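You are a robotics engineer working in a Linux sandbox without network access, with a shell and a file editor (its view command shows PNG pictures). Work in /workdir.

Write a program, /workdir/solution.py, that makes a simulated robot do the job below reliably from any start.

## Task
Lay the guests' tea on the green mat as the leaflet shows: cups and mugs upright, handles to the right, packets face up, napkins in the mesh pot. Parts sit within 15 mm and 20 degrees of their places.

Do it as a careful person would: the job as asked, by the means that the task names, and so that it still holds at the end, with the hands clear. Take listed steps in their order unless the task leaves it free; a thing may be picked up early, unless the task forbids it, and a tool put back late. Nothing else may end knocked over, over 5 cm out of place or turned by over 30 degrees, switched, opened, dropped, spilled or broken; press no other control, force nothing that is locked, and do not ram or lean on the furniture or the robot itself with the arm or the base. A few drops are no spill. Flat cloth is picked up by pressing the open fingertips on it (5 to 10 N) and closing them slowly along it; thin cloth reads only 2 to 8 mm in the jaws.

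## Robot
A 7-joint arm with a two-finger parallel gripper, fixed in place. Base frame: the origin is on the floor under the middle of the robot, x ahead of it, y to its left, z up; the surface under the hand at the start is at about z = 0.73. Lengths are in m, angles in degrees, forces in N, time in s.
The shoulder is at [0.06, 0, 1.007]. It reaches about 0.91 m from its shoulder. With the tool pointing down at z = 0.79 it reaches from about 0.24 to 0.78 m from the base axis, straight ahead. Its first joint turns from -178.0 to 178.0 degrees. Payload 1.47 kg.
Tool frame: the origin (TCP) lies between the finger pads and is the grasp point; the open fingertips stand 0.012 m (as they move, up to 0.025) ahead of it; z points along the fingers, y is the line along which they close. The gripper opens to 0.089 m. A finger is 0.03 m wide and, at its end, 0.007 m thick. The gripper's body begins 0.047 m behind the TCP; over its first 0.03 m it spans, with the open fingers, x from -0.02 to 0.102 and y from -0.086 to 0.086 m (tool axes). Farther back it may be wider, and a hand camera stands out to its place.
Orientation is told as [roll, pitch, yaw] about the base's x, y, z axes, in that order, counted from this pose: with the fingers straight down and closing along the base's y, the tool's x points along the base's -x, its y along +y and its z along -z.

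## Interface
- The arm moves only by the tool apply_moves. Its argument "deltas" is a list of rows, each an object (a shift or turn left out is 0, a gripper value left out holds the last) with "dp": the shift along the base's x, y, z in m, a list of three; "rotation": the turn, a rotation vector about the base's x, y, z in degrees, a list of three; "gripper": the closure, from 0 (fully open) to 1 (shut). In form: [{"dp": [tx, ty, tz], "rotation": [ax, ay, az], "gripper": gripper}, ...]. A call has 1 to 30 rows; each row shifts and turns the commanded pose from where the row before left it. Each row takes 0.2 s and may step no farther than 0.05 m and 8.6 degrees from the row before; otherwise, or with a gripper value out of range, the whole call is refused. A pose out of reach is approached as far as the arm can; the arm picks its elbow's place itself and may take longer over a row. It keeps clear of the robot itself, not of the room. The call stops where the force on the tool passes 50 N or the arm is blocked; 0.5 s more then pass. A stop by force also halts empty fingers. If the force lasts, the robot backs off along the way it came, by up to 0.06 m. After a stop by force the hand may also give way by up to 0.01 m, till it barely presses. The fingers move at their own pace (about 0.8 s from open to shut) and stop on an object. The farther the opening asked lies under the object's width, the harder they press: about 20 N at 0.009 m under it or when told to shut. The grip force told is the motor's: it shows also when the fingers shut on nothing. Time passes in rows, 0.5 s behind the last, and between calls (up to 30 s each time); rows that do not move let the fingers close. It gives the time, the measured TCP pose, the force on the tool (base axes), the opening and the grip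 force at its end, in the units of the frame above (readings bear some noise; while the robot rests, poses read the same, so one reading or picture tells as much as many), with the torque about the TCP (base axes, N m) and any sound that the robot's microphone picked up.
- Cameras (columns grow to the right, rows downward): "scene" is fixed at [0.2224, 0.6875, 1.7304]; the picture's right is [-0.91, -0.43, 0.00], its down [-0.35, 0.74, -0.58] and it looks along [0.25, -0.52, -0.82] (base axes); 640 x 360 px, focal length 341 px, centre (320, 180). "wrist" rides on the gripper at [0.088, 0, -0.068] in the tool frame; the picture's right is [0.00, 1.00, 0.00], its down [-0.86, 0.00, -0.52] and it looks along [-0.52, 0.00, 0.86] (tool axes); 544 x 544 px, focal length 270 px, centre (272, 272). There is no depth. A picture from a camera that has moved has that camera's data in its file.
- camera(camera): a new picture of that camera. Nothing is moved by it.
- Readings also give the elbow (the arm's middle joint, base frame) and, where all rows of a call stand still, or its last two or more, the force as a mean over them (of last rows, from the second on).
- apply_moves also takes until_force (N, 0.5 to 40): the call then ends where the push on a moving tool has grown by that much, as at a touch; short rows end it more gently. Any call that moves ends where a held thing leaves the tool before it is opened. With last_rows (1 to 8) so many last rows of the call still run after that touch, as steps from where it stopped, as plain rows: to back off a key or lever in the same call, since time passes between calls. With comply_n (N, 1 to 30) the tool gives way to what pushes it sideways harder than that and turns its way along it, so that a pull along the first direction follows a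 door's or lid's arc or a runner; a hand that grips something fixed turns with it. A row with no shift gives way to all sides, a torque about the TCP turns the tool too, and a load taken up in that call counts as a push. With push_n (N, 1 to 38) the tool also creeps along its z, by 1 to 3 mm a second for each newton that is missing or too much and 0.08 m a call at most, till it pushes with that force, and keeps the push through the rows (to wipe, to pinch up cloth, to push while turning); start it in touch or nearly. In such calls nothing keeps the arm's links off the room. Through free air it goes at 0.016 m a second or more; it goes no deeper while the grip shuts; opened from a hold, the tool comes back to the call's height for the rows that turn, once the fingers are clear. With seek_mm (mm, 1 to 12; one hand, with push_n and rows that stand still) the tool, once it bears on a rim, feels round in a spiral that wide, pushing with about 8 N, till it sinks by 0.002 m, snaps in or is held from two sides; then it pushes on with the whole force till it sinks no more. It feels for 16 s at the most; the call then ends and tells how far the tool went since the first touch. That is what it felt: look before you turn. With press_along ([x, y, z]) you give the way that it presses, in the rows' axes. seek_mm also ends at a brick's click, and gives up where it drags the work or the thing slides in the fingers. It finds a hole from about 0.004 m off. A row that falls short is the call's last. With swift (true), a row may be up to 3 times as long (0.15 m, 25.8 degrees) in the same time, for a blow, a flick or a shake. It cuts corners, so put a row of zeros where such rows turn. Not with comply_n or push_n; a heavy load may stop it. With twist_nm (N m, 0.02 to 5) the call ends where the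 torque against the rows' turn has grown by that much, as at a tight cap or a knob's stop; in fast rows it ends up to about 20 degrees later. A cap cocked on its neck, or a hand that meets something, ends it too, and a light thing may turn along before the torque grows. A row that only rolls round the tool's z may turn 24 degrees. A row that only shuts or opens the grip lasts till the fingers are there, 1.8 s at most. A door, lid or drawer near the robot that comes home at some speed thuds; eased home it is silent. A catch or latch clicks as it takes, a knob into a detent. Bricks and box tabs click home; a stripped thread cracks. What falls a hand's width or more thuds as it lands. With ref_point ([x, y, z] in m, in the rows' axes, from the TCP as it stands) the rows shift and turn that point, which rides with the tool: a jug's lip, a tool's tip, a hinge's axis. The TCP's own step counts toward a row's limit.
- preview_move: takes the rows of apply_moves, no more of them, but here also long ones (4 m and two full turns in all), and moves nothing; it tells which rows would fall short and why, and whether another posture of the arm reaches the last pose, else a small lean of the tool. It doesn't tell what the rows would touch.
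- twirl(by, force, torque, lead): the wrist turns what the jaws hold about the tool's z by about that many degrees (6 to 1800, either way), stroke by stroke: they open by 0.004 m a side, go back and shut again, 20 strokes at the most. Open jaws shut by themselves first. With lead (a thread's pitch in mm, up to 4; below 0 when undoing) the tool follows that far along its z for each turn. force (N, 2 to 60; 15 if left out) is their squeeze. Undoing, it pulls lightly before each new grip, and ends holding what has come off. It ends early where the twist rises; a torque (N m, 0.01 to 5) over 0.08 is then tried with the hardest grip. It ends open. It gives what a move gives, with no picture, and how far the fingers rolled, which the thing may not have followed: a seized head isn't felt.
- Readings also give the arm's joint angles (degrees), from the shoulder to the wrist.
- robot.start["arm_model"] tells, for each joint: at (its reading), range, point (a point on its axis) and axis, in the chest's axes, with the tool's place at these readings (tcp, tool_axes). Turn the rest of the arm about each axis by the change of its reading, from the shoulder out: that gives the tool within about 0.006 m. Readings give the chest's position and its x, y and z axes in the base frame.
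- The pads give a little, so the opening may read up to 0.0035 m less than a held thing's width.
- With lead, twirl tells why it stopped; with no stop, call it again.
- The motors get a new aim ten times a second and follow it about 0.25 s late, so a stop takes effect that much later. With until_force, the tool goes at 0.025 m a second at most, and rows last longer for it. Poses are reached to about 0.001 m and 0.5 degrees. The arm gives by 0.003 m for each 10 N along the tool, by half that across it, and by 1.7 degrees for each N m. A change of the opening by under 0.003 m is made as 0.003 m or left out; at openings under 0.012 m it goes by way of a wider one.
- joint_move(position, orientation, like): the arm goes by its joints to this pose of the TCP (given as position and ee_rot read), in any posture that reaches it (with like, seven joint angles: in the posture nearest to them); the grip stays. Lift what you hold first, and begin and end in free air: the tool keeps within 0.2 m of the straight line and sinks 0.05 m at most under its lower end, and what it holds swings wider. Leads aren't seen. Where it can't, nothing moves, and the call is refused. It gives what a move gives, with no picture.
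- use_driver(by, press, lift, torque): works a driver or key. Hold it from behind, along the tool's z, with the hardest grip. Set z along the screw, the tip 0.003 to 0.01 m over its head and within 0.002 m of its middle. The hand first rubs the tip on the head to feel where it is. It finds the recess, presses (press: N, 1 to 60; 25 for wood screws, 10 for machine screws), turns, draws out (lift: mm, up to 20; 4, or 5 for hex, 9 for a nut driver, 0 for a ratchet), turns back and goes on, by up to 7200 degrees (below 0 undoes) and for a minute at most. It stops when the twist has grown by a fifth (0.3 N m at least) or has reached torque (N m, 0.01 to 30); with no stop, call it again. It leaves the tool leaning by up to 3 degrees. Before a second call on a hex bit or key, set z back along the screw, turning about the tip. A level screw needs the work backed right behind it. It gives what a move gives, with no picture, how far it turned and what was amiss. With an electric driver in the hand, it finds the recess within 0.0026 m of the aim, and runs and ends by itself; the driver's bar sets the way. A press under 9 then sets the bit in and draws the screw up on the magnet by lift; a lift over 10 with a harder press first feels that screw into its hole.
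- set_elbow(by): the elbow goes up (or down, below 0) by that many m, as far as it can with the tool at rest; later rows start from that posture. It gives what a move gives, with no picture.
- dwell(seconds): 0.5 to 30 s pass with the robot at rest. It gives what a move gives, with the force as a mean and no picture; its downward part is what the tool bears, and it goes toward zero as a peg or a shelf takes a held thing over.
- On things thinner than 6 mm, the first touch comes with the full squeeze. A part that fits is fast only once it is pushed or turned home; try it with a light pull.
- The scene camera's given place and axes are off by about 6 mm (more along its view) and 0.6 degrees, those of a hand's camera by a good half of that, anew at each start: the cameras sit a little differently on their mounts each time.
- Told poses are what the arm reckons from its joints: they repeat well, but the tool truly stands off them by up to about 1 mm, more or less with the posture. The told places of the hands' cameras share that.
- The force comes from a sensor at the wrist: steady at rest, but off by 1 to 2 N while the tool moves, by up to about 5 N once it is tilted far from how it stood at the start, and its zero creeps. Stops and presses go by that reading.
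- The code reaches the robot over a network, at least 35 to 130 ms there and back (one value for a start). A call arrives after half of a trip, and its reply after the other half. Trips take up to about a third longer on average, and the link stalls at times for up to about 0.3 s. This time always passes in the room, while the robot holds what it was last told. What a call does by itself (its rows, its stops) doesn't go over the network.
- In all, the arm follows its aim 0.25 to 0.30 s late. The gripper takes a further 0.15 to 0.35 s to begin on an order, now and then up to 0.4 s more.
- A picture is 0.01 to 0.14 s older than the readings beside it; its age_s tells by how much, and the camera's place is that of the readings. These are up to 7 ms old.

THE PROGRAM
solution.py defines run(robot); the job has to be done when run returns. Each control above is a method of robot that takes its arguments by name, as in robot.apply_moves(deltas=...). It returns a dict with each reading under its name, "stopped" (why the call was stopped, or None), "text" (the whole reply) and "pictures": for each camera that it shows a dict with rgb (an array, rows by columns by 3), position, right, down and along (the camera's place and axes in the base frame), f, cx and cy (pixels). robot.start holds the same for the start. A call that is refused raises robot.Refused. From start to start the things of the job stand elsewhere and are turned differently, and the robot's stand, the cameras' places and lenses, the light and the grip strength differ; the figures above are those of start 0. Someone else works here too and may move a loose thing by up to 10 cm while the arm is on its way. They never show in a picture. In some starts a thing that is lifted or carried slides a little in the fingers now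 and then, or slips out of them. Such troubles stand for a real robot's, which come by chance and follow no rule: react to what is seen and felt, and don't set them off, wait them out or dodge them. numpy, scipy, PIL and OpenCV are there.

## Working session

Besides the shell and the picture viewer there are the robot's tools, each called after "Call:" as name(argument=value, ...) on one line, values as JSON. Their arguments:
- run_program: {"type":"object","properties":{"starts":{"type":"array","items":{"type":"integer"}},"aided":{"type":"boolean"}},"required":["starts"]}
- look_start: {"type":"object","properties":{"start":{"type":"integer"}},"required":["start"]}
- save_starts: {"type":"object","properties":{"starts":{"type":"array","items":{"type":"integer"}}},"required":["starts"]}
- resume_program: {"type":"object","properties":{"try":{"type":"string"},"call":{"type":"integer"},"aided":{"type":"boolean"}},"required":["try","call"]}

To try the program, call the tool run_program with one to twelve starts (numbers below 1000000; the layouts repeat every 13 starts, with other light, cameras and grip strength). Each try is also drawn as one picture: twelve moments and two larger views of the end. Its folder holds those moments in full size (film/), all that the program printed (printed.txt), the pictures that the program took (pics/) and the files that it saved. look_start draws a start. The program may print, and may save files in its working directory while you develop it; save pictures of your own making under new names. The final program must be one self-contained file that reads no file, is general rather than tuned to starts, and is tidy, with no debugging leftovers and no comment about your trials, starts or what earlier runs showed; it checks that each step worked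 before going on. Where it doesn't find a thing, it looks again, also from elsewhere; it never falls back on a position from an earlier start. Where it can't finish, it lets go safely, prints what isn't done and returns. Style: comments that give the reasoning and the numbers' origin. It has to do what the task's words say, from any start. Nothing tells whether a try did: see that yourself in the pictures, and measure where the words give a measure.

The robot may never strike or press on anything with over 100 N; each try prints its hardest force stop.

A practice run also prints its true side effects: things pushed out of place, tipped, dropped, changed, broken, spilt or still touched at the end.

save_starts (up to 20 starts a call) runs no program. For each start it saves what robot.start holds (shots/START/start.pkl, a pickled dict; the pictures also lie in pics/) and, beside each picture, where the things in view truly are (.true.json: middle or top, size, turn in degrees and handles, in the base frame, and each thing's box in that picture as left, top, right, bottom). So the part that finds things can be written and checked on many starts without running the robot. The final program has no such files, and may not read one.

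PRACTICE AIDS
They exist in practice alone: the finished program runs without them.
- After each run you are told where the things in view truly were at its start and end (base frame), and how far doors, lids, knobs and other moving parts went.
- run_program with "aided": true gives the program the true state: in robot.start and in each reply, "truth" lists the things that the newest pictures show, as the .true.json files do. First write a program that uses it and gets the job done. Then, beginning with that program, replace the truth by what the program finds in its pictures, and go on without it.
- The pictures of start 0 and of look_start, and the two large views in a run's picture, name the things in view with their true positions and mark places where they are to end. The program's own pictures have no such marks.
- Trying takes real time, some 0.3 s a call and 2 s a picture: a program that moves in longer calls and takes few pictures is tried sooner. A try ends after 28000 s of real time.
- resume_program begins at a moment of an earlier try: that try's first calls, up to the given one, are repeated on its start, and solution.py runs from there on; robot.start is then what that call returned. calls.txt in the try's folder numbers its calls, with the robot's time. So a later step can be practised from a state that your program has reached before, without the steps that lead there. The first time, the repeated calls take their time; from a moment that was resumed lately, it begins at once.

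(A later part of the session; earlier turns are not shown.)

```bash
cd /workdir; cat src/8_job.py
```

```text
# ---------------------------------------------------------------------------- the job

TABLE = 0.73                        # as the interface tells it; the calibration refines it
# Places in the mat's frame whose pictures cover the table within reach, and a second such round.
ROUNDS = ([(0, -0.36), (0.3, -0.36), (0.28, 0), (0.3, 0.4), (0, 0.4)],
          [(0, 0.65), (0.25, 0.6), (0.15, 0.25), (-0.05, 0), (0.15, -0.25), (0.1, -0.5)])


class Job:
    def __init__(self, robot):
        self.robot, self.arm = robot, Arm(robot)
        self.mounting, self.tint = np.eye(4), 0.0
        self.room = self.planner = self.home = None
        self.held = None            # (part, grips, hand pose in its frame) while the jaws hold it

    # ---- the first look round

    def picture(self):
        return self.robot.camera(camera="wrist")["pictures"]["wrist"], self.arm.pose, self.arm.width

    def shoot(self):
        return Shot(*self.picture(), self.mounting, self.tint)

    def set_up(self):
        """Finds the mat and calibrates the hand camera on it. Returns a picture of it."""
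        arm, height = self.arm, TABLE + MAT_THICKNESS
        # Nothing on the table is higher than the leaflet's 0.27 m.
        arm.go(shift(z=max(0, height + 0.35 - arm.pose[2, 3])) @ arm.pose)
        # If it is not where the scene camera suggests, the hand camera looks all round.
        _, suggested = find_mat(Shot(self.robot.start["pictures"]["scene"]), height)
        for guess in [suggested] + [turn(Z, yaw) @ shift(0.48, 0, height) for yaw in (0, 45, 90, -45, -90)]:
            if not arm.kinematics.solve(viewing(guess[:3, 3], bearing(guess[:, 0]), 0, 0.4)[None])[1][0]:
                continue
            arm.change_posture(viewing(guess[:3, 3], bearing(guess[:, 0]), 0, 0.4))
            pictures = [self.picture()]
            score, mat = find_mat(Shot(*pictures[0]), height)
            if score < 0.55:
                continue
            # Views from opposite sides tell an error of the camera's mounting from one of the mat's place.
            for yaw, slope in ((80, -25), (0, 0), (-80, 25)):
                arm.go(viewing((mat @ shift(-0.02))[:3, 3], bearing(mat[:, 0]) + yaw, slope, 0.27))
                pictures.append(self.picture())
            arm.go(shift(z=height + 0.32 - arm.aim[2, 3]) @ arm.aim)
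            mat, mounting, quality = calibrate([Shot(*picture) for picture in pictures], mat)
            if quality > 0.5:
                colours = [Shot(*picture, mounting).sample(grid(mat, 0.14, 0.19, 0.005)) for picture in pictures]
                self.mounting, self.tint = mounting, np.nanmedian(colours, axis=(0, 1, 2)) - MAT_COLOUR
                self.room, self.home = Room(mat), viewing(mat[:3, 3], bearing(mat[:, 0]), 0, 0.4)
                self.planner = Planner(arm, self.room)
                return Shot(*pictures[0], self.mounting, self.tint)
        raise Mishap("the mat was not found")

    def sweep(self, places):
        """Pictures of the places (in the mat's frame) from above everything on the table."""
        shots = []
        for place in places:
            point = (self.room.mat @ shift(*place))[:3, 3]
            yaw, slopes = bearing(point - self.arm.kinematics.shoulder), np.arange(0, 41, 10)
            hands = np.array([viewing(point, yaw, slope, 0.4 / np.cos(np.radians(slope))) for slope in slopes])
            if self.reach(hands[cheapest(slopes / 30 + self.planner.strain(hands, OPEN), 5)]):
                shots.append(self.shoot())
        return shots

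    def survey(self):
        """Finds the leaflet, the wall, the bare table and the parts."""
        shots = [self.set_up()]
        for places in ROUNDS:
            shots += self.sweep(places)
            if self.map_room(shots):
                return
        raise Mishap("the leaflet was not found, so no way is known to be free")

    def map_room(self, shots):
        room = self.room
        finds = search(LEAFLET, shots, room.cells.reshape(-1, 3), bearing(room.mat[:, 0]) + np.arange(-45, 46, 1.5))
        if not finds or finds[0][0] < LEAFLET.trust:
            return False
        room.fixtures += [solid.moved(finds[0][1]) for solid in LEAFLET.solids]
        for shot in shots:
            room.note(shot)
        room.add_wall()
        self.assign(room.parts, shots)
        # Of two alike, the one nearer to the mat is taken first.
        for first, second in zip(room.parts, room.parts[1:]):
            if first.name == second.name and not second.lost and apart(second.pose, room.mat) < apart(first.pose, room.mat):
                first.shape, first.pose, second.shape, second.pose = second.shape, second.pose, first.shape, first.pose
        # Now that the parts are known, they can be told from what else lies on the table.
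        room.votes[:] = 0
        for shot in shots:
            room.note(shot)
        return True

    def assign(self, parts, shots):
        """Gives the lost parts the best finds, anywhere on the table, that are not some other part."""
        room = self.room
        points = room.cells[ndimage.binary_dilation(room.top, iterations=3)]
        points = points[norm(points - self.arm.kinematics.shoulder) < 1.0]
        kinds = {part.name: part for part in parts}
        finds = [find for part in kinds.values() for shot in shots for find in self.finds(part, shot, points)]
        for _, shape, pose in sorted(finds, key=lambda find: -find[0]):
            part = next((part for part in parts if part.lost and part.name == shape.name), None)
            if part and not room.clashes(part, shape, pose):
                part.shape, part.pose, part.lost = shape, pose, False

    # ---- looking at one part

    def finds(self, part, shot, points):
        """Trusted finds (score, shape, pose) of the part among the points."""
        room, eye = self.room, shot.pose[:3, 3]
        points = points[unit(eye - points)[:, 2] > 0.6]
        points = points[~room.hidden(eye, points, room.fixtures)]
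        points[:, 2] = room.surface(points)
        in_base = np.zeros(len(points), bool)
        if part.base is not None and not part.base.lost:
            in_base = norm((points - part.base.pose[:3, 3])[:, :2]) < 0.027
            points[in_base, 2] = part.target()[2, 3]
        finds = []
        for shape in part.shapes:
            # The napkins stand nowhere but in the pot.
            for score, pose in search(shape, [shot], points[in_base] if shape is NAPKINS[0] else points):
                # Where another part is known to be, the clearly better match counts.
                rivals = [polish(other.shape, [shot], other.pose)[0] for other in room.clashes(part, shape, pose)]
                if score > shape.trust and score > max(rivals, default=0) + 0.05:
                    finds.append((score, shape, pose))
        return finds

    def view(self, point, distance, part=None, avoid=()):
        if self.arm.width < OPEN - 0.005:
            self.arm.grip(OPEN)
        self.unwind()
        if not self.reach(self.planner.views(point, distance, part, avoid)):
            raise Mishap("no view of it can be reached")
        return self.shoot()

    def hunt(self, part):
        """Searches the whole table for a lost part, beginning where it was last seen."""
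        points = apply(self.room.mat, [(*place, 0) for places in ROUNDS for place in places])
        if part.pose is not None:
            points = points[np.argsort(norm(points - part.pose[:3, 3]))]
        for point in points:
            with contextlib.suppress(Mishap):
                self.assign([part], [self.view(point, 0.33)])
                if not part.lost:
                    return
        raise Mishap("it is nowhere to be seen")

    def update(self, part, shot, span):
        """Takes the best find of the part within the span from where it was. False if there is none."""
        before = part.pose
        finds = self.finds(part, shot, grid(shift(*before[:3, 3]), span, span, 0.003).reshape(-1, 3))
        if finds:
            _, part.shape, part.pose = max(finds, key=lambda find: find[0] - 0.3 * apart(find[2], before))
            if apart(part.pose, before) > 0.015:
                part.tried = []
        return bool(finds)

    def look(self, part):
        """Finds the part anew from right above it, or else from other sides and farther off."""
        if part.lost:
            self.hunt(part)
        room, used = self.room, []
        for distance in (0.25, 0.25, 0.3, 0.36, 0.42):
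            aimed = part.pose
            shot = self.view(aimed[:3, 3] + part.shape.height / 2 * Z, distance, part, used)
            self.follow_mat(shot)
            if not self.update(part, shot, 0.55 * distance):
                used.append(shot.pose[:3, 3])
                continue
            # Its neighbours may have been pushed.
            for other in room.found():
                if other is not part and apart(other.pose, part.pose) < 0.2 and self.still_there(other, shot, 0.004) is False:
                    self.update(other, shot, 0.1)
            room.note(shot)
            if apart(part.pose, aimed) < 0.04:
                if part.dropped and part.shape in SPOON and self.face_down(part):
                    part.shape = FACE_DOWN
                return
        part.lost = True
        raise Mishap("it is not to be seen")

    def face_down(self, spoon):
        return False

    def follow_mat(self, shot):
        """If the picture does not show the mat where it was, finds it anew from high above."""
        room = self.room
        if self.shows(shot, MAT, room.mat, room.solids(), 0.004) is False:
            shots = [self.view(room.mat[:3, 3], 0.36)]
            # The things on it spoil its outline, so the place where it was is tried too.
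            fits = [calibrate(copy.deepcopy(shots), guess, True) for guess in (room.mat, find_mat(shots[0], room.mat[2, 3])[1])]
            mat, _, quality = max(fits, key=lambda fit: fit[2])
            if quality > 0.3:
                room.move_mat(mat)

    def still_there(self, part, shot, leeway):
        return self.shows(shot, part.shape, part.pose, self.room.solids(part) + part.solids()[:1], leeway)

    def shows(self, shot, shape, pose, solids, leeway):
        """Whether the marks that the solids leave in sight show the shape at the pose. None if none are in sight."""
        eye, marks = shot.pose[:3, 3], []
        for mark in shape.round_marks + shape.marks:
            points = apply(pose, mark.probes)
            hidden = self.room.hidden(eye, points + 0.008 * unit(eye - points), solids)
            plain = (np.isfinite(shot.sample(points)[..., 0]) & ~hidden).all(axis=0)
            if plain.mean() > 0.3:
                marks.append(Mark(mark.probes[:, plain], mark.test))
        if not marks:
            return None
        # The tray and the spoon rest raise a part by up to 10 mm.
        for rise in (0, 0.005, 0.01):
            score, seen = polish(shape, [shot], shift(z=rise) @ pose, marks)
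            if score > 0.55 and unlikeness(shift(z=-rise) @ seen, pose) < leeway:
                return True
        return False

    # ---- moving the hand

    def drive(self, path):
        stopped = self.arm.follow(path)
        if stopped:
            raise Mishap(f"the arm stopped ({stopped})")

    def reach(self, goals):
        """Goes to the first of the goals to which there is a free way. False if there is none."""
        for goal in goals:
            path = self.planner.route(goal, self.held)
            if path is not None:
                self.drive(path)
                return True
        return False

    def travel(self, goal):
        if not self.reach([goal]):
            raise Mishap("there is no free way")

    def touch(self, goal, force):
        """Goes on in rows of 2 mm, so that a contact stays gentle. True if it met one."""
        start = self.arm.aim
        way = goal[:3, 3] - start[:3, 3]
        parts = np.linspace(0, 1, int(norm(way) / 0.002) + 2)[1:]
        return bool(self.arm.follow([shift(*part * way) @ start for part in parts], force))

    def approach(self, part, grips, hand):
        """Brings the hand over the part, and makes sure that nobody has moved it meanwhile."""
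        part.tried.append(hand)
        self.arm.grip(grips.opening)
        self.travel(grips.backed(part.pose @ hand, HOVER))
        # A view from here may be poor. Once looks from above have twice found it unmoved, they count.
        if len(part.tried) <= 2 and not self.still_there(part, self.shoot(), 0.016):
            raise Mishap("it is no longer where it was")

    def fetch(self, part, grips, hand):
        """Comes in to the part and grips it."""
        arm, goal = self.arm, part.pose @ hand
        self.approach(part, grips, hand)
        if grips.feel:
            blocked = arm.go(grips.backed(goal, 0.018), 4)
            if not blocked and self.touch(grips.backed(goal, -0.005), 2):
                # The fingertips come forward as they close.
                arm.go(grips.backed(arm.aim, 0.0007 + finger_reach(grips.width) - finger_reach(grips.opening)))
        else:
            blocked = arm.go(grips.backed(goal, 0.012), 4) or self.touch(goal, 4)
            blocked = blocked and norm((arm.pose - goal)[:3, 3]) > 0.004
        if blocked:
            arm.go(grips.backed(goal, HOVER))
            raise Mishap("the fingers met something")
        self.seize(part, grips, hand)

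    def seize(self, part, grips, hand):
        # 15 mm under its width gives the full squeeze.
        self.arm.grip(max(0, grips.width - 0.015))
        if not grips.holds(self.arm.width):
            part.dropped = True
            self.arm.grip(grips.opening)
            self.arm.go(grips.backed(self.arm.aim, HOVER))
            raise Mishap("the jaws did not close on it")
        self.held = part, grips, hand

    def deliver(self, target):
        """Carries the held part till its frame is at the target, sets it down and opens a little."""
        _, grips, hand = self.held
        goal = target @ hand
        if grips.slanted:
            # A pinched saucer hangs down by about 10 degrees, and so lands 4 mm nearer to the hand.
            goal = shift(*0.004 * unit(goal[:2, 2])) @ goal
        self.travel(goal)
        if not grips.holds(self.arm.width):
            raise Mishap("it slipped out")
        if not self.arm.go(shift(z=0.012) @ goal, 3):
            self.touch(shift(z=-0.002 if grips.slanted else -0.012) @ goal, 3)
        # If it has slid in the jaws it lands early, but by no more than the pads' length.
        if (self.arm.pose - goal)[2, 3] > 0.042:
            self.arm.go(shift(z=0.02) @ self.arm.aim)
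            raise Mishap("it met something on the way down")
        self.arm.grip(grips.release)
        self.held = None

    def recover(self):
        """After a mishap: puts back what the jaws still hold, and draws the hand up."""
        arm = self.arm
        if self.held:
            part, grips, hand = self.held
            if grips.holds(arm.width):
                try:
                    self.deliver(part.pose)
                except Mishap:
                    self.touch(shift(z=self.room.table - arm.aim[2, 3]) @ arm.aim, 3)
            if self.held:
                below = arm.pose @ inverse(hand)
                part.pose = shift(*below[:2, 3], self.room.table) @ turn(Z, bearing(below[:, 0]))
            arm.grip(grips.release)
            self.held, part.dropped = None, True
            arm.go(grips.backed(arm.aim, 0.06), 6)

    def unwind(self):
        """With the upper arm upright, the first and third joint can wind up against each other."""
        arm = self.arm
        if abs(arm.joints[2]) > 60 or abs(arm.joints[4]) > 130 or arm.joints[5] < 10:
            # High over the mat there is room to undo that.
            arm.go(shift(z=max(0, (self.home - arm.aim)[2, 3])) @ arm.aim)
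            arm.go(shift(*(self.home - arm.aim)[:3, 3]) @ arm.aim)
            arm.change_posture(self.home)

    # ---- moving a part

    def move(self, part, grips, targets, extra=0.0):
        """Takes the part to the best of the targets. False if there is no way to."""
        plan = self.planner.transfer(part, grips, np.array(targets), extra) if len(targets) else None
        if plan is None:
            return False
        hand, target = plan
        self.fetch(part, grips, hand)
        self.deliver(target)
        part.pose, part.tried = target, []
        if part.shape.tipping and grips is part.shape.tipping[0]:
            _, quarter, part.shape = part.shape.tipping
            part.pose = target @ inverse(quarter)
            if part.shape.tipping:
                self.tip_again(part)
        self.drive(blend(self.arm.aim, grips.backed(self.arm.aim, 0.06)))
        return True

    def tip_again(self, part):
        """Gives a cup its second quarter turn. In between, the open jaws stay round it so that it cannot roll off."""
        grips, quarter, upright = part.shape.tipping
        part.tried.append(grips.hands[0])
        self.drive(blend(self.arm.aim, part.pose @ grips.hands[0]))
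        self.seize(part, grips, grips.hands[0])
        station = part.pose @ turn(Z, 180)
        self.deliver(station @ quarter)
        part.shape, part.pose, part.tried = upright, station, []

    def park(self, part, shun=()):
        """Gets the part to where it is out of the way, and easy to take to its place. False if there is no way to."""
        shape = part.shape
        part.parked.append(part.pose)

        def carry(grips, outline):
            poses, costs = self.planner.free_poses(part, outline, range(0, 360, 45), True, shun)
            costs += self.planner.prospects(part, poses)
            # It should not end as it has lain before.
            for before in part.parked:
                costs += [3 * ramp(unlikeness(pose, before), 0.12, 0.04) for pose in poses]
            best = cheapest(costs, 100)
            return self.move(part, grips, poses[best], costs[best])

        # Drawing it nearer is surer than a far grip, so it gets the first three turns.
        return (carry(shape.grips, shape.balls[:, :3]) or len(part.parked) <= 3 and self.draw_near(part)
                or shape.far_grips and carry(shape.far_grips, circle(norm(shape.balls[:, :2]).max(), 0, 16))
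                or self.draw_near(part))

    def draw_near(self, part):
        """Presses a fingertip on a flat part that no grip reaches, and draws it toward the robot."""
        plan = part.shape.presses and self.planner.pull(part)
        if not plan:
            return False
        arm, (hand, way) = self.arm, plan
        goal = part.pose @ hand
        self.approach(part, part.shape.presses, hand)
        if not arm.go(shift(z=0.015) @ goal, 4) and self.touch(shift(z=-0.008) @ goal, 2.5):
            # 4 N is well under what dents soft food.
            arm.drag(way, 4)
            part.pose, part.tried = shift(*(arm.pose - goal)[:2, 3]) @ part.pose, []
        self.drive(blend(arm.aim, shift(z=0.05) @ arm.aim))
        return True

    def make_room(self, part):
        """Parks the nearest of the later parts that may keep the hand from the part or from its place."""
        later = [other for other in self.room.after(part) if not other.within(*PASSABLE)]
        costs = [min(apart(other.pose, part.pose), apart(other.pose, part.place)) - other.shape.height
                 + 0.1 * len(other.parked) for other in later]
        return any(costs[index] < 0.2 and self.put_aside(later[index], (part.pose, part.place))
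                   for index in cheapest(costs, 3))

    def put_aside(self, part, shun=()):
        self.look(part)
        parked = self.park(part, shun)
        if parked:
            self.look(part)
        return parked

    def advance(self, part):
        """Makes the next move that the part needs. False if none is possible."""
        shape = part.shape
        if part.last_move():
            # Either end of the napkins may come up.
            for _ in range(1 if shape is part.shapes[0] else 2):
                if self.move(part, *part.last_move()):
                    return True
                part.pose = part.pose @ turn(Z, shape.period)
            return self.park(part)
        grips, quarter, _ = shape.tipping
        stations, costs = self.planner.stations(part)
        return (self.move(part, grips, stations @ quarter, costs) or self.move(part, shape.grips, stations, costs)
                or self.draw_near(part))

    def lay(self, part):
        """Looks at the part and moves it, until it is seen in its place. Returns what hindered that, or None."""
        troubles = []
        # The longest honest way takes six moves; the rest is for mishaps.
        for attempt in range(14):
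            try:
                obstacle = self.room.in_the_way(part)
                if obstacle and self.put_aside(obstacle):
                    continue
                self.look(part)
                if part.within(*(GOOD if attempt < 8 else PASSABLE)):
                    return None
                if not (self.advance(part) or self.make_room(part)):
                    if part.within(*PASSABLE):
                        return None
                    raise Mishap("no grip on it can be reached")
            except Mishap as mishap:
                troubles.append(str(mishap))
                self.recover()
                if troubles[-4:] == 4 * troubles[-1:]:
                    break
        return troubles[-1] if troubles else "it would not stay in its place"

    def work(self):
        """Lays the parts in order, then checks them all and lays again any that are off. Returns the failures."""
        self.survey()
        parts = self.room.parts
        failures, due = dict.fromkeys(parts), parts
        for _ in range(3):
            # A part that is seen pushed from its place comes before all the later ones again.
            for _ in range(2 * len(parts)):
                if due:
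                    part = due[0]
                    on_nothing = part.base is not None and not part.base.within(*PASSABLE)
                    failures[part] = f"the {part.base.name} for it is not in place" if on_nothing else self.lay(part)
                    due = [other for other in parts if other in due[1:] or not (failures[other] or other.within(*PASSABLE))]
            # This view also leaves the hand open and clear of everything.
            shot = self.view(self.room.mat[:3, 3], 0.34)
            self.follow_mat(shot)
            due = [part for part in parts if failures[part] or not self.still_there(part, shot, 0.008)]
            if not due:
                break
        return [f"the {part.name}: {reason}" for part, reason in failures.items() if reason]


def run(robot):
    try:
        failures = Job(robot).work()
    except Mishap as mishap:
        failures = [f"the setting was given up, since {mishap}"]
    for failure in failures:
        print("Not done:", failure)
```

```bash
cd /workdir; cat build.sh dev/all.sh dev/hooks.py dev/wrap.py dev/mock.py dev/l.sh; ls runs; ls /tmp/*.pkl
```

```text
#!/bin/bash
cd /workdir
cat src/[0-9]*.py > core.py
if [ "$1" = dev ]; then shift; cat core.py dev/wrap.py $(for f in "$@"; do echo dev/$f.py; done) > solution.py; else cp core.py solution.py; fi
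python3 -m py_compile solution.py && wc -l solution.py
#!/bin/bash
cd /workdir; export OMP_NUM_THREADS=1 OPENBLAS_NUM_THREADS=1
J=""; if [ "$1" = -j ]; then J="-j $2"; shift 2; fi
echo ${@:-0 1 2 3 4 5 6 7 8 9 10 11 12} | tr ' ' '\n' | xargs -P2 -I{} sh -c "timeout 400 python3 dev/mock.py $J {} 2>&1 | tail -3" | sed 's/; looking again//g' | cut -c1-330
_print=print
def print(*a): say('PRINT',*a); _print(*a)
_NAMES={'mug':'banded mug','cup':'banded cup','saucer':'banded saucer','spoon':'brass spoon','pot':'small mesh pot','napkins':'napkin bundle'}
def _true(job,part,near=None):
    n=_NAMES.get(part.name,part.name.replace(' packet',' snack packet')); near=part.pose[:3,3] if near is None else near
    c=[t for t in job.robot.truth or [] if t['name']==n]
    return min(c,key=lambda t:norm(np.array(t['centre'])[:2]-near[:2])) if c else None
def _cmp(job,part):
    t=_true(job,part)
    if t is None: return ''
    y=t['yaw']+(90 if 'packet' in part.name or 'napkin' in part.name else 0); c=np.array(t['centre'],float)
    if part.name in('cup','mug') and t['tilt']%180<20: c[:2]-=np.array([np.cos(np.radians(y)),np.sin(np.radians(y))])*(t['size'][0]-.058)/2
    k=360/part.shape.period
    return 'ERR %s dyaw %.0f tilt %s foot %.3f'%(np.round(1000*(part.pose[:2,3]-c[:2]),1),wrap(k*(bearing(part.pose[:,0])-y))/k if k<3 else 0,t['tilt'],t['foot_top_z'][0])
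def _uv(job,p): q=inverse(job.room.mat)@p; return '(%.3f %.3f %.3f %.0f)'%(*q[:3,3],bearing(q[:,0]))
def _hook(cls,name,before=None,after=None):
    if not hasattr(cls,name): return
    f=getattr(cls,name)
    def g(s,*a,**k):
        if before: before(s,*a,**k)
        t=_time.process_time(); r=f(s,*a,**k); _T[name]=_T.get(name,0)+_time.process_time()-t
        if after: after(s,r,*a,**k)
        return r
    setattr(cls,name,g)
_T={}
def _tag(t): return lambda s,*a,**k:setattr(s.robot,'tag',t+(' '+a[0].name if a and isinstance(a[0],Part) else ''))
_hook(Job,'survey',_tag('survey'),lambda s,r:[say('FOUND',p.name,p.pose is not None and (_uv(s,p.pose),p.shapes.index(p.shape))) for p in s.room.parts]+[say('FIX',[_uv(s,f.pose) for f in s.room.fixtures[2:]])])
_hook(Job,'hunt',_tag('hunt'),lambda s,r,p:setattr(s.robot,'tag','look '+p.name))
_hook(Job,'look',_tag('look'),lambda s,r,p,*a,**k:say('LOOK',p.name,p.shapes.index(p.shape),_uv(s,p.pose),_cmp(s,p)))
_hook(Job,'finds',None,lambda s,r,p,*a,**k:s.robot.tag!='survey' and say('  finds',[(round(float(x[0]),2),p.shapes.index(x[1]),_uv(s,x[2])) for x in r][:4]))
_hook(Job,'fetch',lambda s,p,g,h:(_tag('fetch')(s,p),say('FETCH',p.name,np.round(h[:3,3],3),'yaw %.0f lean %.0f'%(yaw_of(h),np.degrees(np.arccos(-h[2,2]))))))
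_hook(Job,'deliver',lambda s,t,*a,**k:say('DELIVER',_uv(s,t)))
for _n in('strain','route','views','transfer','free_spots'): _hook(Planner,_n)
_hook(Room,'note')
_hook(Job,'recover',lambda s:print('mishap',s.robot.tag,'|',str(__import__('sys').exc_info()[1])[:60]))
_hook(Job,'still_there',None,lambda s,r,p,*a:r or say('NOT THERE',p.name))
_hook(Job,'draw_near',None,lambda s,r,p:say('DRAW',p.name,r))
_hook(Job,'view',lambda s,pt,d,p=None,*a:p is None and setattr(s.robot,'tag','final'))
_touch=Job.touch
def _t(s,goal,force):
    if s.held and DEV_PICS: s.robot.tag='held '+s.held[0].name; s.robot.note=dict(hand=s.held[2],shape=(s.held[0].shapes+[s.held[0].shape]).index(s.held[0].shape)); s.picture()
    return _touch(s,goal,force)
Job.touch=_t
def _sz(s,p,g,h):
    if DEV_PICS: s.robot.tag='at '+p.name; s.robot.note=dict(hand=h,shape=(p.shapes+[p.shape]).index(p.shape)); s.picture()
_hook(Job,'seize',_sz)
_shoot=Job.picture
def _p(s): s.robot.cal=(s.room.mat if s.room else None,s.mounting,s.tint); return _shoot(s)
Job.picture=_p
DEV_PICS=False
_run=run
def run(robot):
    R=Rec(robot)
    try: _run(R)
    except Exception: say(_tb.format_exc()); _print(_tb.format_exc()[-600:])
    say('CPU',{k:round(v,1) for k,v in _T.items()},round(_time.process_time()))


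# ======== dev wrapper
import pickle as _pk, time as _time, traceback as _tb
_L=open('log.txt','w')
def say(*a): _L.write(' '.join(map(str,a))+'\n'); _L.flush()
class Rec:
    def __init__(s,robot): s._r=robot; s.start=robot.start; s.Refused=robot.Refused; s.n=0; s.calls=0; s.last=robot.start; s.truth=robot.start.get('truth'); s.tag=''; s.cal=s.note=None; _pk.dump(robot.start,open('start.pkl','wb'))
    def __getattr__(s,name):
        def f(**kw):
            s.calls+=1
            r=getattr(s._r,name)(**kw)
            if r.get('truth'): s.truth=r['truth']
            if name=='camera':
                P=dict(r['pictures'][kw['camera']]); P['rgb']=cv2.imencode('.png',P['rgb'])[1]
                _pk.dump(dict(P,reading={k:v for k,v in s.last.items() if k not in('pictures','text','truth')},truth=s.truth,call=s.calls,tag=s.tag,cal=s.cal,note=s.note),open('p%03d.pkl'%s.n,'wb')); say('  #%d pic %d %s'%(s.calls,s.n,s.tag)); s.n+=1
            elif 'position' in r:
                s.last=r; d=kw.get('deltas',[])
                say('  #%d %s n%d%s t%.0f p%s F%s w%.4f/%.0f q%s %s'%(s.calls,name[:5],len(d),' g' if d and 'gripper' in d[0] else ' u' if 'until_force' in kw else '',r['t'],r['position'],r['wrist_force'],r['grip_width'],r['grasp_force'],np.round(r['joint angles']).astype(int).tolist(),(r['stopped'] or '')[:110]),{k:v for k,v in r.items() if 'sound' in k or 'hear' in k} or '')
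            return r
        return f
# kinematic mock: python3 dev/mock.py [-v] [-j seed] layouts...
import sys,time,warnings,os,copy; sys.path.insert(0,'/workdir/dev'); warnings.simplefilter('ignore')
from data import *
import core
class Fake:
    Refused=RuntimeError
    def __init__(s,st):
        s.start=st; s.K=Kinematics(st); s.q=np.array(st['joint angles'],float); s.aim=pose_of(st); s.w=OPEN; s.obj=0; s.rows=s.calls=0; s.min6=99; s.max3=0
    def rep(s):
        s.calls+=1; p=s.K.forward(s.q[None])[0][0]
        return {'position':p[:3,3].tolist(),'ee_rot':Rotation.from_matrix((p@inverse(TOLD_ZERO))[:3,:3]).as_euler('xyz',degrees=True).tolist(),'joint angles':s.q.tolist(),'grip_width':s.w,'grasp_force':0,'stopped':None}
    def step(s):
        for _ in range(4):
            t,p,a=s.K.forward(s.q[None]); t,p,a=t[0],p[0],a[0]
            e=np.r_[s.aim[:3,3]-t[:3,3],.25*Rotation.from_matrix(s.aim[:3,:3]@t[:3,:3].T).as_rotvec()]
            J=np.hstack([np.cross(a,t[:3,3]-p),.25*a]).T
            s.q=np.clip(s.q+np.clip(np.degrees(J.T@np.linalg.solve(J@J.T+1e-4*np.eye(6),e)),-10,10),s.K.low-6,s.K.high+6)
        s.min6=min(s.min6,s.q[5]); s.max3=max(s.max3,abs(s.q[2]))
    def apply_moves(s,deltas,until_force=None,**k):
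        assert 1<=len(deltas)<=30
        for r in deltas:
            s.rows+=1
            if 'gripper' in r: s.w=max(OPEN*(1-r['gripper']),s.obj); continue
            assert norm(np.array(r['dp']))<.05 and norm(np.array(r.setdefault('rotation',[0,0,0])))<8.6,r
            a=turn(r['rotation'],1.)@s.aim; a[:3,3]=s.aim[:3,3]+r['dp']; s.aim=a; s.step()
        return s.rep()
    def set_elbow(s,by): s.q=s.K.refine(s.aim[None],s.q[None],12)[0][0]; return s.rep()
    def joint_move(s,position,orientation,like):
        s.aim=pose_of({'position':position,'ee_rot':orientation}); s.q=s.K.refine(s.aim[None],np.array([like]),12)[0][0]; return s.rep()
core.print=print
V='-v' in sys.argv
def uv(j,p): q=inverse(j.room.mat)@p; return '(%.2f %.2f %.0f)'%(*q[:2,3],bearing(q[:,0]) if abs(q[2,0])<.5 else bearing(-q[:,2]))
class Mock(Job):
    def survey(s):
        c='/tmp/room_%s.pkl'%s.d[-2:]
        mat,S=survey(s.d,[0,4,5,6,7,8])
        s.room=Room(mat); s.planner=Planner(s.arm,s.room); s.home=viewing(mat[:3,3],bearing(mat[:,0]),0,.4); s.arm.change_posture(s.home)
        r=s.room
        if os.path.exists(c):
            r.fixtures,r.votes,ps=pickle.load(open(c,'rb')); r._measure()
            for p,(i,q) in zip(r.parts,ps): p.shape,p.pose,p.lost=p.shapes[i],q,False
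        else:
            s.real=True; s.map_room(S); s.real=False
            pickle.dump((r.fixtures,r.votes,[(p.shapes.index(p.shape),p.pose) for p in r.parts]),open(c,'wb'))
        s.log=[]; s.pics=0
        if s.rng is not None:
            for p in r.parts:
                if s.rng.random()<.5: s.jump(p)
    def jump(s,p):
        r=s.room
        for _ in range(50):
            a=s.rng.uniform(0,360); d=s.rng.uniform(.04,.1); q=shift(*(d*turn(Z,a)[:3,0]))@p.pose@turn(Z,s.rng.uniform(-25,25))
            pts=apply(q,p.shape.balls[:,:3])
            if min(x.distance(pts).min() for x in r.solids(p))>.01 and r.lookup(r.top.astype(float),pts).min()>.9 and norm(q[:2,3])<.8 and (p.name in('cup','mug') or r.lookup(r.free,pts).min()>0): s.wipe(p); p.pose=q; return
    def wipe(s,p): pass
    def touch(s,goal,force):
        if not s.held and force<=2.5: goal=shift(z=.005 if force==2 else .008)@goal; Job.touch(s,goal,force); return True
        return Job.touch(s,goal,force)
    def draw_near(s,p):
        a=uv(s,p.pose); r=Job.draw_near(s,p)
        if r: s.log.append('DRAW %s %s -> %s %s'%(p.name,a,uv(s,p.pose),s.arm.joints.round())); core.print('draw')
        return r
    real=False
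    def recover(s): core.print('mishap',str(sys.exc_info()[1])); Job.recover(s)
    def shoot(s): s.pics+=1
    def finds(s,part,shot,points):
        if s.real: return Job.finds(s,part,shot,points)
        return [(1,part.shape,part.pose)]
    def shows(s,*a): return True
    def seize(s,part,grips,hand):
        s.robot.obj=grips.width; Job.seize(s,part,grips,hand); s.robot.obj=0; s.wipe(part)
        q=s.arm.joints
        s.log.append('%s%d %s lean%.0f'%(part.name[:6],(part.shapes+[part.shape]).index(part.shape),uv(s,part.pose),np.degrees(np.arccos(-hand[2,2])))+(' q%s'%q.round().astype(int).tolist() if V else ''))
    def drive(s,path):
        if s.held:
            P=s.held[0]; B=apply(np.array(path)@inverse(s.held[2]),P.shape.balls[:,:3])[...,2].min(axis=1)-s.room.table
            s.carry=' h %.0f/%.0f/%.0f n%d'%(1e3*B[:8].max(),1e3*B.mean(),1e3*B.max(),len(B)); s.H+=B.tolist(); s.H0.append(B[:8].max())
            s.tracks.append((P.name,(np.array(path)@inverse(s.held[2]))[:,:3,3],B))
        Job.drive(s,path)
    H=[];H0=[];tracks=[]
    def deliver(s,t):
        Job.deliver(s,t); s.log[-1]+=' -> '+uv(s,t)+s.carry+(' q%s'%s.arm.joints.round().astype(int).tolist() if V else '')
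_note=Room.note; Room.note=lambda s,shot: shot is None or _note(s,shot)
def one(d,seed=None):
    msgs=[]; core.print=lambda *a:msgs.append(' '.join(a))
    f=Fake(start(d)); j=Mock(f); j.d=d; j.rng=None if seed is None else np.random.default_rng(seed*100+int(d[-2:])); t=time.time()
    try: msgs+=j.work()
    except Mishap as e: msgs.append('FATAL %s'%e)
    from collections import Counter
    print('L%d seed %s grips %d pics %d rows %d calls %d min6 %.0f max3 %.0f h0 %.0f h %.0f/%.0f t %.0f'%(int(d[-2:])%13,seed,len(j.log),j.pics,f.rows,f.calls,f.min6,f.max3,1e3*np.mean(j.H0),1e3*np.mean(j.H),1e3*np.percentile(j.H,90),time.time()-t),dict(Counter(msgs)),[p.name+uv(j,p.pose) for p in j.room.parts if not p.within(*PASSABLE)],flush=True)
    if V: print('\n'.join('   '+l for l in j.log))
    im=np.zeros((500,800,3),np.uint8); im[:]=(40,40,40); r=j.room
    def px(p): q=apply(inverse(r.mat),np.atleast_2d(p)); return np.column_stack([480-q[:,1]*700,330-q[:,0]*700]).astype(np.int32)
    for c in px(r.cells[r.top]): cv2.circle(im,tuple(c.tolist()),1,(40,60,90),-1)
    for c in px(r.cells[r.top&(r.free==0)]): cv2.circle(im,tuple(c.tolist()),1,(110,110,110),-1)
    for so in r.solids():
        if so.reach<.5: cv2.polylines(im,[cv2.convexHull(px(skin(so)[:,:3]))],True,(255,255,255),1)
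    for n,T,B in j.tracks:
        q=px(T)
        for a,b,h in zip(q,q[1:],B[1:]): cv2.line(im,tuple(a.tolist()),tuple(b.tolist()),(0,255,0) if h<.04 else (0,255,255) if h<.07 else (0,128,255) if h<.1 else (0,0,255),1)
    cv2.imwrite('/tmp/track%d.png'%(int(d[-2:])%13),im)
    return j
if __name__=='__main__':
    a=[x for x in sys.argv[1:] if x!='-v']; seed=None
    if a and a[0]=='-j': seed=int(a[1]); a=a[2:]
    for d in SURVEYS:
        if not a or str(int(d[-2:])%13) in a: one(d,seed)
#!/bin/bash
# l.sh [run-prefix] [pattern]: compact log
d=$(ls -d /workdir/runs/$1* | tail -1)
sed -E "s/np.float64//g; s/, /,/g" $d/log.txt | grep -E "${2:-.}" | cut -c1-${3:-190}
002_start1
003_start1
004_start1
005_start1
006_start1
007_start1
008_start3
010_start19
011_start13
011_start14
011_start15
011_start16
011_start17
011_start18
011_start20
011_start21
011_start22
011_start23
011_start24
011_start25
012_start16
013_start16
014_start16
015_start16
015_start17
016_start13
016_start19
016_start20
016_start21
016_start22
016_start24
017_start27
017_start28
017_start31
017_start32
017_start34
017_start36
017_start38
/tmp/acc.pkl
/tmp/cal.pkl
/tmp/room_13.pkl
/tmp/room_14.pkl
/tmp/room_15.pkl
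/tmp/room_16.pkl
/tmp/room_17.pkl
/tmp/room_18.pkl
/tmp/room_19.pkl
/tmp/room_20.pkl
/tmp/room_21.pkl
/tmp/room_22.pkl
/tmp/room_23.pkl
/tmp/room_24.pkl
/tmp/room_25.pkl
```

```bash
cd /workdir; cat dev/data.py dev/t3.py dev/t4.py dev/t10.py dev/show.py dev/crop.py; rm -f /tmp/room_*.pkl; ./build.sh; time dev/all.sh
```

```text
import sys,glob,pickle,numpy as np,cv2
sys.path.insert(0,'/workdir')
def load(run,i):
    d=glob.glob('/workdir/runs/%s*'%run)[0] if not run.startswith('/') else run
    P=pickle.load(open(d+'/p%03d.pkl'%i,'rb')); P['rgb']=cv2.imdecode(P['rgb'],1); return P
def start(run):
    d=glob.glob('/workdir/runs/%s*'%run)[0] if not run.startswith('/') else run
    return pickle.load(open(d+'/start.pkl','rb'))
SURVEYS=sorted(glob.glob('/workdir/runs/01[01]_start*'),key=lambda d:int(d.split('start')[1]))
def sheet(ims,cols,name='s'):
    h=max(i.shape[0] for i in ims); w=max(i.shape[1] for i in ims)
    ims=[np.pad(i if i.ndim==3 else np.dstack([i]*3),((0,h-i.shape[0]),(0,w-i.shape[1]),(0,0))) for i in ims]
    while len(ims)%cols: ims.append(np.zeros_like(ims[0]))
    cv2.imwrite('/workdir/view/%s.png'%name,np.vstack([np.hstack(ims[i:i+cols]) for i in range(0,len(ims),cols)])[:,:,::-1])
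from core import *
def pose_of(r):
    p=shift(*r['position']); p[:3,:3]=Rotation.from_euler('xyz',r['ee_rot'],degrees=True).as_matrix(); return p@TOLD_ZERO
def shot(P,mounting=np.eye(4),tint=0.0): return Shot(P,pose_of(P['reading']),P['reading']['grip_width'],mounting,tint)
def truths(d):
    T={}
    for f in sorted(glob.glob(d+'/p[0-9]*.pkl')):
        for t in pickle.load(open(f,'rb'))['truth'] or []: T[(t['name'],round(t['centre'][0],2),round(t['centre'][1],2))]=t
    return list(T.values())
def tint_of(S,mat):
    return np.nanmedian(np.concatenate([s.sample(grid(mat,.14,.19,.005)).reshape(-1,3) for s in S]),0)-MAT_COLOUR
def truth_pose(t):
    n=t['name']; y=t['yaw']; c=np.array(t['centre'],float); z=t['foot_top_z'][0]
    if 'packet' in n or 'napkin' in n or 'mat' in n or 'leaflet' in n: y+=90
    if n in('banded cup','banded mug'):
        c[:2]-=np.array([np.cos(np.radians(y)),np.sin(np.radians(y))])*(t['size'][0]-.058)/2
    return shift(c[0],c[1],z)@turn(Z,y)
def survey(d,idx=range(9)):
    mat,mount=pickle.load(open('/tmp/cal.pkl','rb'))[d]
    Ps=[load(d,i) for i in idx]; tint=tint_of([shot(load(d,i),mount) for i in range(4)],mat)
    return mat,[shot(P,mount,tint) for P in Ps]
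def show(c,gain=1.0): return np.clip(np.exp(np.nan_to_num(c@np.linalg.inv(TO_COLOUR).T,nan=-9))*200*gain,0,255).astype(np.uint8)
# scores at the true poses and false finds, in look/fetch pictures of runs: t3.py RUN.. [-k kind]
import sys,time,warnings; sys.path.insert(0,'/workdir/dev'); warnings.simplefilter('ignore')
from data import *
SH={'orange snack packet':PACKETS['orange'],'blue snack packet':PACKETS['blue'],'purple snack packet':PACKETS['purple'],'brass spoon':SPOON,'napkin bundle':NAPKINS,'banded saucer':SAUCER,'small mesh pot':POT,'banded mug':MUG,'banded cup':CUP}
def shape_of(t):
    sh=SH[t['name']]
    if t['name'] in('banded mug','banded cup'): return 0 if t['tilt']<20 else 1 if t['tilt']>160 else 2
    if t['name']=='napkin bundle': return 1 if 60<t['tilt']<120 else 0
    return 0
def pics(runs,tags=('look','fetch')):
    for r in runs:
        for d in sorted(glob.glob('/workdir/runs/%s*'%r)):
            for f in sorted(glob.glob(d+'/p[0-9]*.pkl')):
                P=pickle.load(open(f,'rb'))
                if P['tag'].split(' ')[0] in tags and P.get('cal') and P['truth']:
                    P['rgb']=cv2.imdecode(P['rgb'],1); P['id']=d.split('/')[-1][:3]+'_'+d.split('start')[-1]+':'+f[-7:-4]; yield P
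if __name__=='__main__':
    a=sys.argv[1:]; kind=''
    if '-k' in a: i=a.index('-k'); kind=a[i+1]; del a[i:i+2]
    R={}; F={}
    for P in pics(a):
        tag,name=P['tag'].split(' ',1)
        if kind not in name: continue
        mat,mo,ti=P['cal']; s=shot(P,mo,ti); T=[t for t in P['truth'] if t['name'] in SH and SH[t['name']][0].name==name]
        if not T: continue
        aim=lambda t:norm(s.pixels(np.array([t['centre']]))[0]-(272,200))
        t=min(T,key=aim); i=shape_of(t); sh=SH[t['name']][i]; tp=truth_pose(t)
        if aim(t)>150 or (name in('cup','mug') and i==2): continue
        if sh is not NAPKINS[0] and name!='cup': tp[2,3]=mat[2,3]-.004*(np.abs((inverse(mat)@tp)[:2,3])>MAT_HALF).any()
        sc,p=polish(sh,[s],tp); e=inverse(tp)@p
        R.setdefault((name,i,tag),[]).append((sc,e[0,3]*1e3,e[1,3]*1e3,bearing(e[:,0]),P['id'],[round(float(m.score([s],p[None])[0]),2) for m in sh.round_marks+sh.marks]))
        if tag=='look':
            pts=grid(shift(*tp[:3,3]),.14,.14,.003).reshape(-1,3); pts[:,2]=mat[2,3]-.002
            for k,h in enumerate(SH[t['name']][:2]):
                if h is NAPKINS[0]: continue
                for c,q in search(h,[s],pts):
                    if c>.6 and all(apart(q,truth_pose(x))>.012 or shape_of(x)!=k for x in T):
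                        n=min(P['truth'],key=lambda x:norm(np.array(x['centre'][:2])-q[:2,3]))
                        F.setdefault((name,k),[]).append((round(float(c),2),P['id'],n['name'][-12:],int(n['tilt']),round(norm(np.array(n['centre'][:2])-q[:2,3])*1e3)))
    np.set_printoptions(precision=2,suppress=True,linewidth=200)
    for k,v in sorted(R.items()):
        v.sort(key=lambda x:x[0]); x=np.array([y[:4] for y in v]); print(k,len(v),'score',x[[0,len(v)//4,len(v)//2],0],'mean',x[:,1:].mean(0),'max',abs(x[:,1:]).max(0),'worst',*v[0][4:])
    for k,v in sorted(F.items()): print('false',k,len(v),sorted(v)[::-1][:4])
# survey assignment against truth
import sys; sys.path.insert(0,'/workdir/dev')
from mock import *
from t3 import SH,shape_of
for d in SURVEYS[int(sys.argv[1])::2]:
    if os.path.exists('/tmp/room_%s.pkl'%d[-2:]): os.remove('/tmp/room_%s.pkl'%d[-2:])
    j=Mock(Fake(start(d))); j.d=d; j.rng=None; t0=time.time(); j.survey(); T=truths(d); o=[]
    for p in j.room.parts:
        c=[(apart(truth_pose(t),p.pose),shape_of(t)) for t in T if SH.get(t['name']) is p.shapes] if p.pose is not None else [(9,0)]
        if min(c)[0]>.005 or min(c)[1]!=p.shapes.index(p.shape): o.append((p.name,round(min(c)[0],3)))
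    print(int(d[-2:])%13,o,'%.0fs'%(time.time()-t0),flush=True)
# spoon rim feature
import sys; sys.path.insert(0,'/workdir/dev')
from t3 import *
np.set_printoptions(precision=2,suppress=True,linewidth=200)
R=[]
for P in pics(sys.argv[1:],('look',)):
    if 'spoon' not in P['tag']: continue
    mat,mo,ti=P['cal']; s=shot(P,mo,ti); T=[t for t in P['truth'] if t['name']=='brass spoon']
    t=min(T,key=lambda t:norm(s.pixels(np.array([t['centre']]))[0]-(272,200))); tp=truth_pose(t)
    if 20<t['tilt']<160: continue
    tp[2,3]=t['centre'][2]-.003
    sc,p=max((polish(SPOON[0],[s],shift(*tp[:3,3])@turn(Z,t['yaw']+k)) for k in (0,180)),key=lambda x:x[0])
    prof=[s.sample(apply(p,circle(1,0,16)*(0.0155-d,0.0112-d,0)+(0.039,0,0.005))[None])[0,:,0] for d in (0,.0005,.001,.0015,.002,.003,.004)]
    h=np.nanmedian(s.sample(apply(p,spots(np.linspace(-.05,-.01,9),(0,),.004))[None])[0,:,0])
    R.append((t['tilt']>90,P['id'],sc,np.nanmedian(prof,axis=1)-h,np.nanmedian(np.max(prof[:4],axis=0)-prof[5])))
for up in (0,1):
    r=[x for x in R if x[0]==up]; A=np.array([np.r_[x[3],x[4]] for x in r]); print(up,len(r))
    if len(r): print(np.nanpercentile(A,(0,2,10,50,90,100),axis=0),[(x[1],round(x[2],2),round(x[4],2)) for x in sorted(r,key=lambda x:x[4])[:8]])
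import sys,pickle,glob,numpy as np,cv2
# show.py rundir cols scale idx...   (idx may be run:idx)
d=sys.argv[1]; cols=int(sys.argv[2]); sc=float(sys.argv[3])
ims=[]
for i in sys.argv[4:] or range(len(glob.glob(d+'/p[0-9]*.pkl'))):
    dd=d
    if ':' in str(i): dd,i=i.split(':'); dd=glob.glob('/workdir/runs/%s*'%dd)[0]
    P=pickle.load(open(dd+'/p%03d.pkl'%int(i),'rb')); im=cv2.imdecode(P['rgb'],1)
    if im.shape[0]==544: im=im[:460][::-1,::-1]
    else: im=cv2.resize(im,(544,306)); im=np.vstack([im,np.zeros((154,544,3),np.uint8)])
    im=cv2.resize(np.ascontiguousarray(im),None,fx=sc,fy=sc,interpolation=cv2.INTER_AREA if sc<1 else cv2.INTER_CUBIC)
    im=np.clip(255*(im/255.)**0.8,0,255).astype(np.uint8)
    cv2.putText(im,'%s %s %s'%(dd.split('/')[-1][:3],i,P.get('tag','')),(4,14),0,0.45,(255,255,0),1); ims.append(im)
while len(ims)%cols: ims.append(np.zeros_like(ims[0]))
cv2.imwrite('/workdir/view/s.png',np.vstack([np.hstack(ims[i:i+cols]) for i in range(0,len(ims),cols)])[:,:,::-1])
# crop.py name size id... : crops round the nearest thing of that name, with the model's marks
import sys; sys.path.insert(0,'/workdir/dev')
from t3 import *
def get(i):
    r,n=i.split(':'); r=r.replace('_','_start'); return load(r,int(n))
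if __name__=='__main__':
    name=[k for k in SH if sys.argv[1] in k][0]; size=float(sys.argv[2]); ims=[]; marks=os.environ.get('M') if (os:=__import__('os')) else 0
    for i in sys.argv[3:]:
        P=get(i)
        if P.get('cal') and P['cal'][0] is not None: mat,mo,ti=P['cal']
        else:
            d=glob.glob('/workdir/runs/%s*'%i.split(':')[0].replace('_','_start'))[0]; mat,mo=pickle.load(open('/tmp/cal.pkl','rb'))[d]; ti=tint_of([shot(load(d,k),mo) for k in range(4)],mat)
        s=shot(P,mo,ti); t=min([t for t in P['truth'] if t['name']==name],key=lambda t:norm(s.pixels(np.array([t['centre']]))[0]-(272,200)))
        c=s.pixels(np.array([t['centre']]))[0]; h=size*s.focal/norm(s.pose[:3,3]-t['centre']); k=160/h
        A=np.array([[k,0,160-k*c[0]],[0,k,160-k*c[1]]]); im=cv2.warpAffine(P['rgb'],A,(320,320),flags=cv2.INTER_CUBIC)
        im=np.clip(im*(215/np.percentile(im,98)),0,255).astype(np.uint8)
        if marks:
            sh=SH[name][shape_of(t)]
            for m,col in zip(sh.round_marks+sh.marks,itertools.cycle([(255,0,0),(0,255,0),(0,0,255),(255,0,255),(255,255,0),(0,255,255)])):
                for q in s.pixels(apply(truth_pose(t),m.probes[0]))@A[:,:2].T+A[:,2]: cv2.circle(im,tuple(int(x) for x in q.round()),1,col,-1)
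        cv2.putText(im,i,(3,12),0,.4,(255,255,0),1); ims.append(im)
    sheet(ims,5)
1948 solution.py
L0 seed None grips 26 pics 59 rows 3003 calls 523 min6 19 max3 56 h0 45 h 46/67 t 73 {} []
L1 seed None grips 26 pics 60 rows 3073 calls 551 min6 23 max3 62 h0 49 h 49/67 t 76 {'mishap there is no free way': 1} []
L2 seed None grips 25 pics 57 rows 3077 calls 528 min6 11 max3 66 h0 50 h 49/67 t 69 {} []
L3 seed None grips 24 pics 55 rows 2920 calls 501 min6 19 max3 57 h0 48 h 49/67 t 69 {} []
L4 seed None grips 26 pics 60 rows 2944 calls 518 min6 23 max3 59 h0 43 h 46/67 t 74 {} []
L5 seed None grips 26 pics 59 rows 3034 calls 543 min6 20 max3 60 h0 45 h 46/67 t 75 {} []
L7 seed None grips 25 pics 56 rows 3020 calls 525 min6 23 max3 63 h0 48 h 49/67 t 69 {'draw': 1} []
L6 seed None grips 27 pics 62 rows 3019 calls 498 min6 20 max3 48 h0 48 h 48/67 t 81 {'draw': 2} []
L8 seed None grips 24 pics 54 rows 2780 calls 470 min6 24 max3 56 h0 49 h 48/67 t 73 {} []
L9 seed None grips 26 pics 59 rows 3018 calls 518 min6 20 max3 51 h0 48 h 48/67 t 80 {'draw': 1} []
L10 seed None grips 25 pics 57 rows 3095 calls 539 min6 20 max3 61 h0 48 h 49/67 t 73 {} []
L11 seed None grips 23 pics 52 rows 2844 calls 497 min6 15 max3 52 h0 49 h 50/67 t 67 {} []
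L12 seed None grips 24 pics 55 rows 2946 calls 518 min6 23 max3 48 h0 47 h 48/67 t 69 {} []
real	8m30.347s
user	15m32.231s
sys	0m19.634s
```

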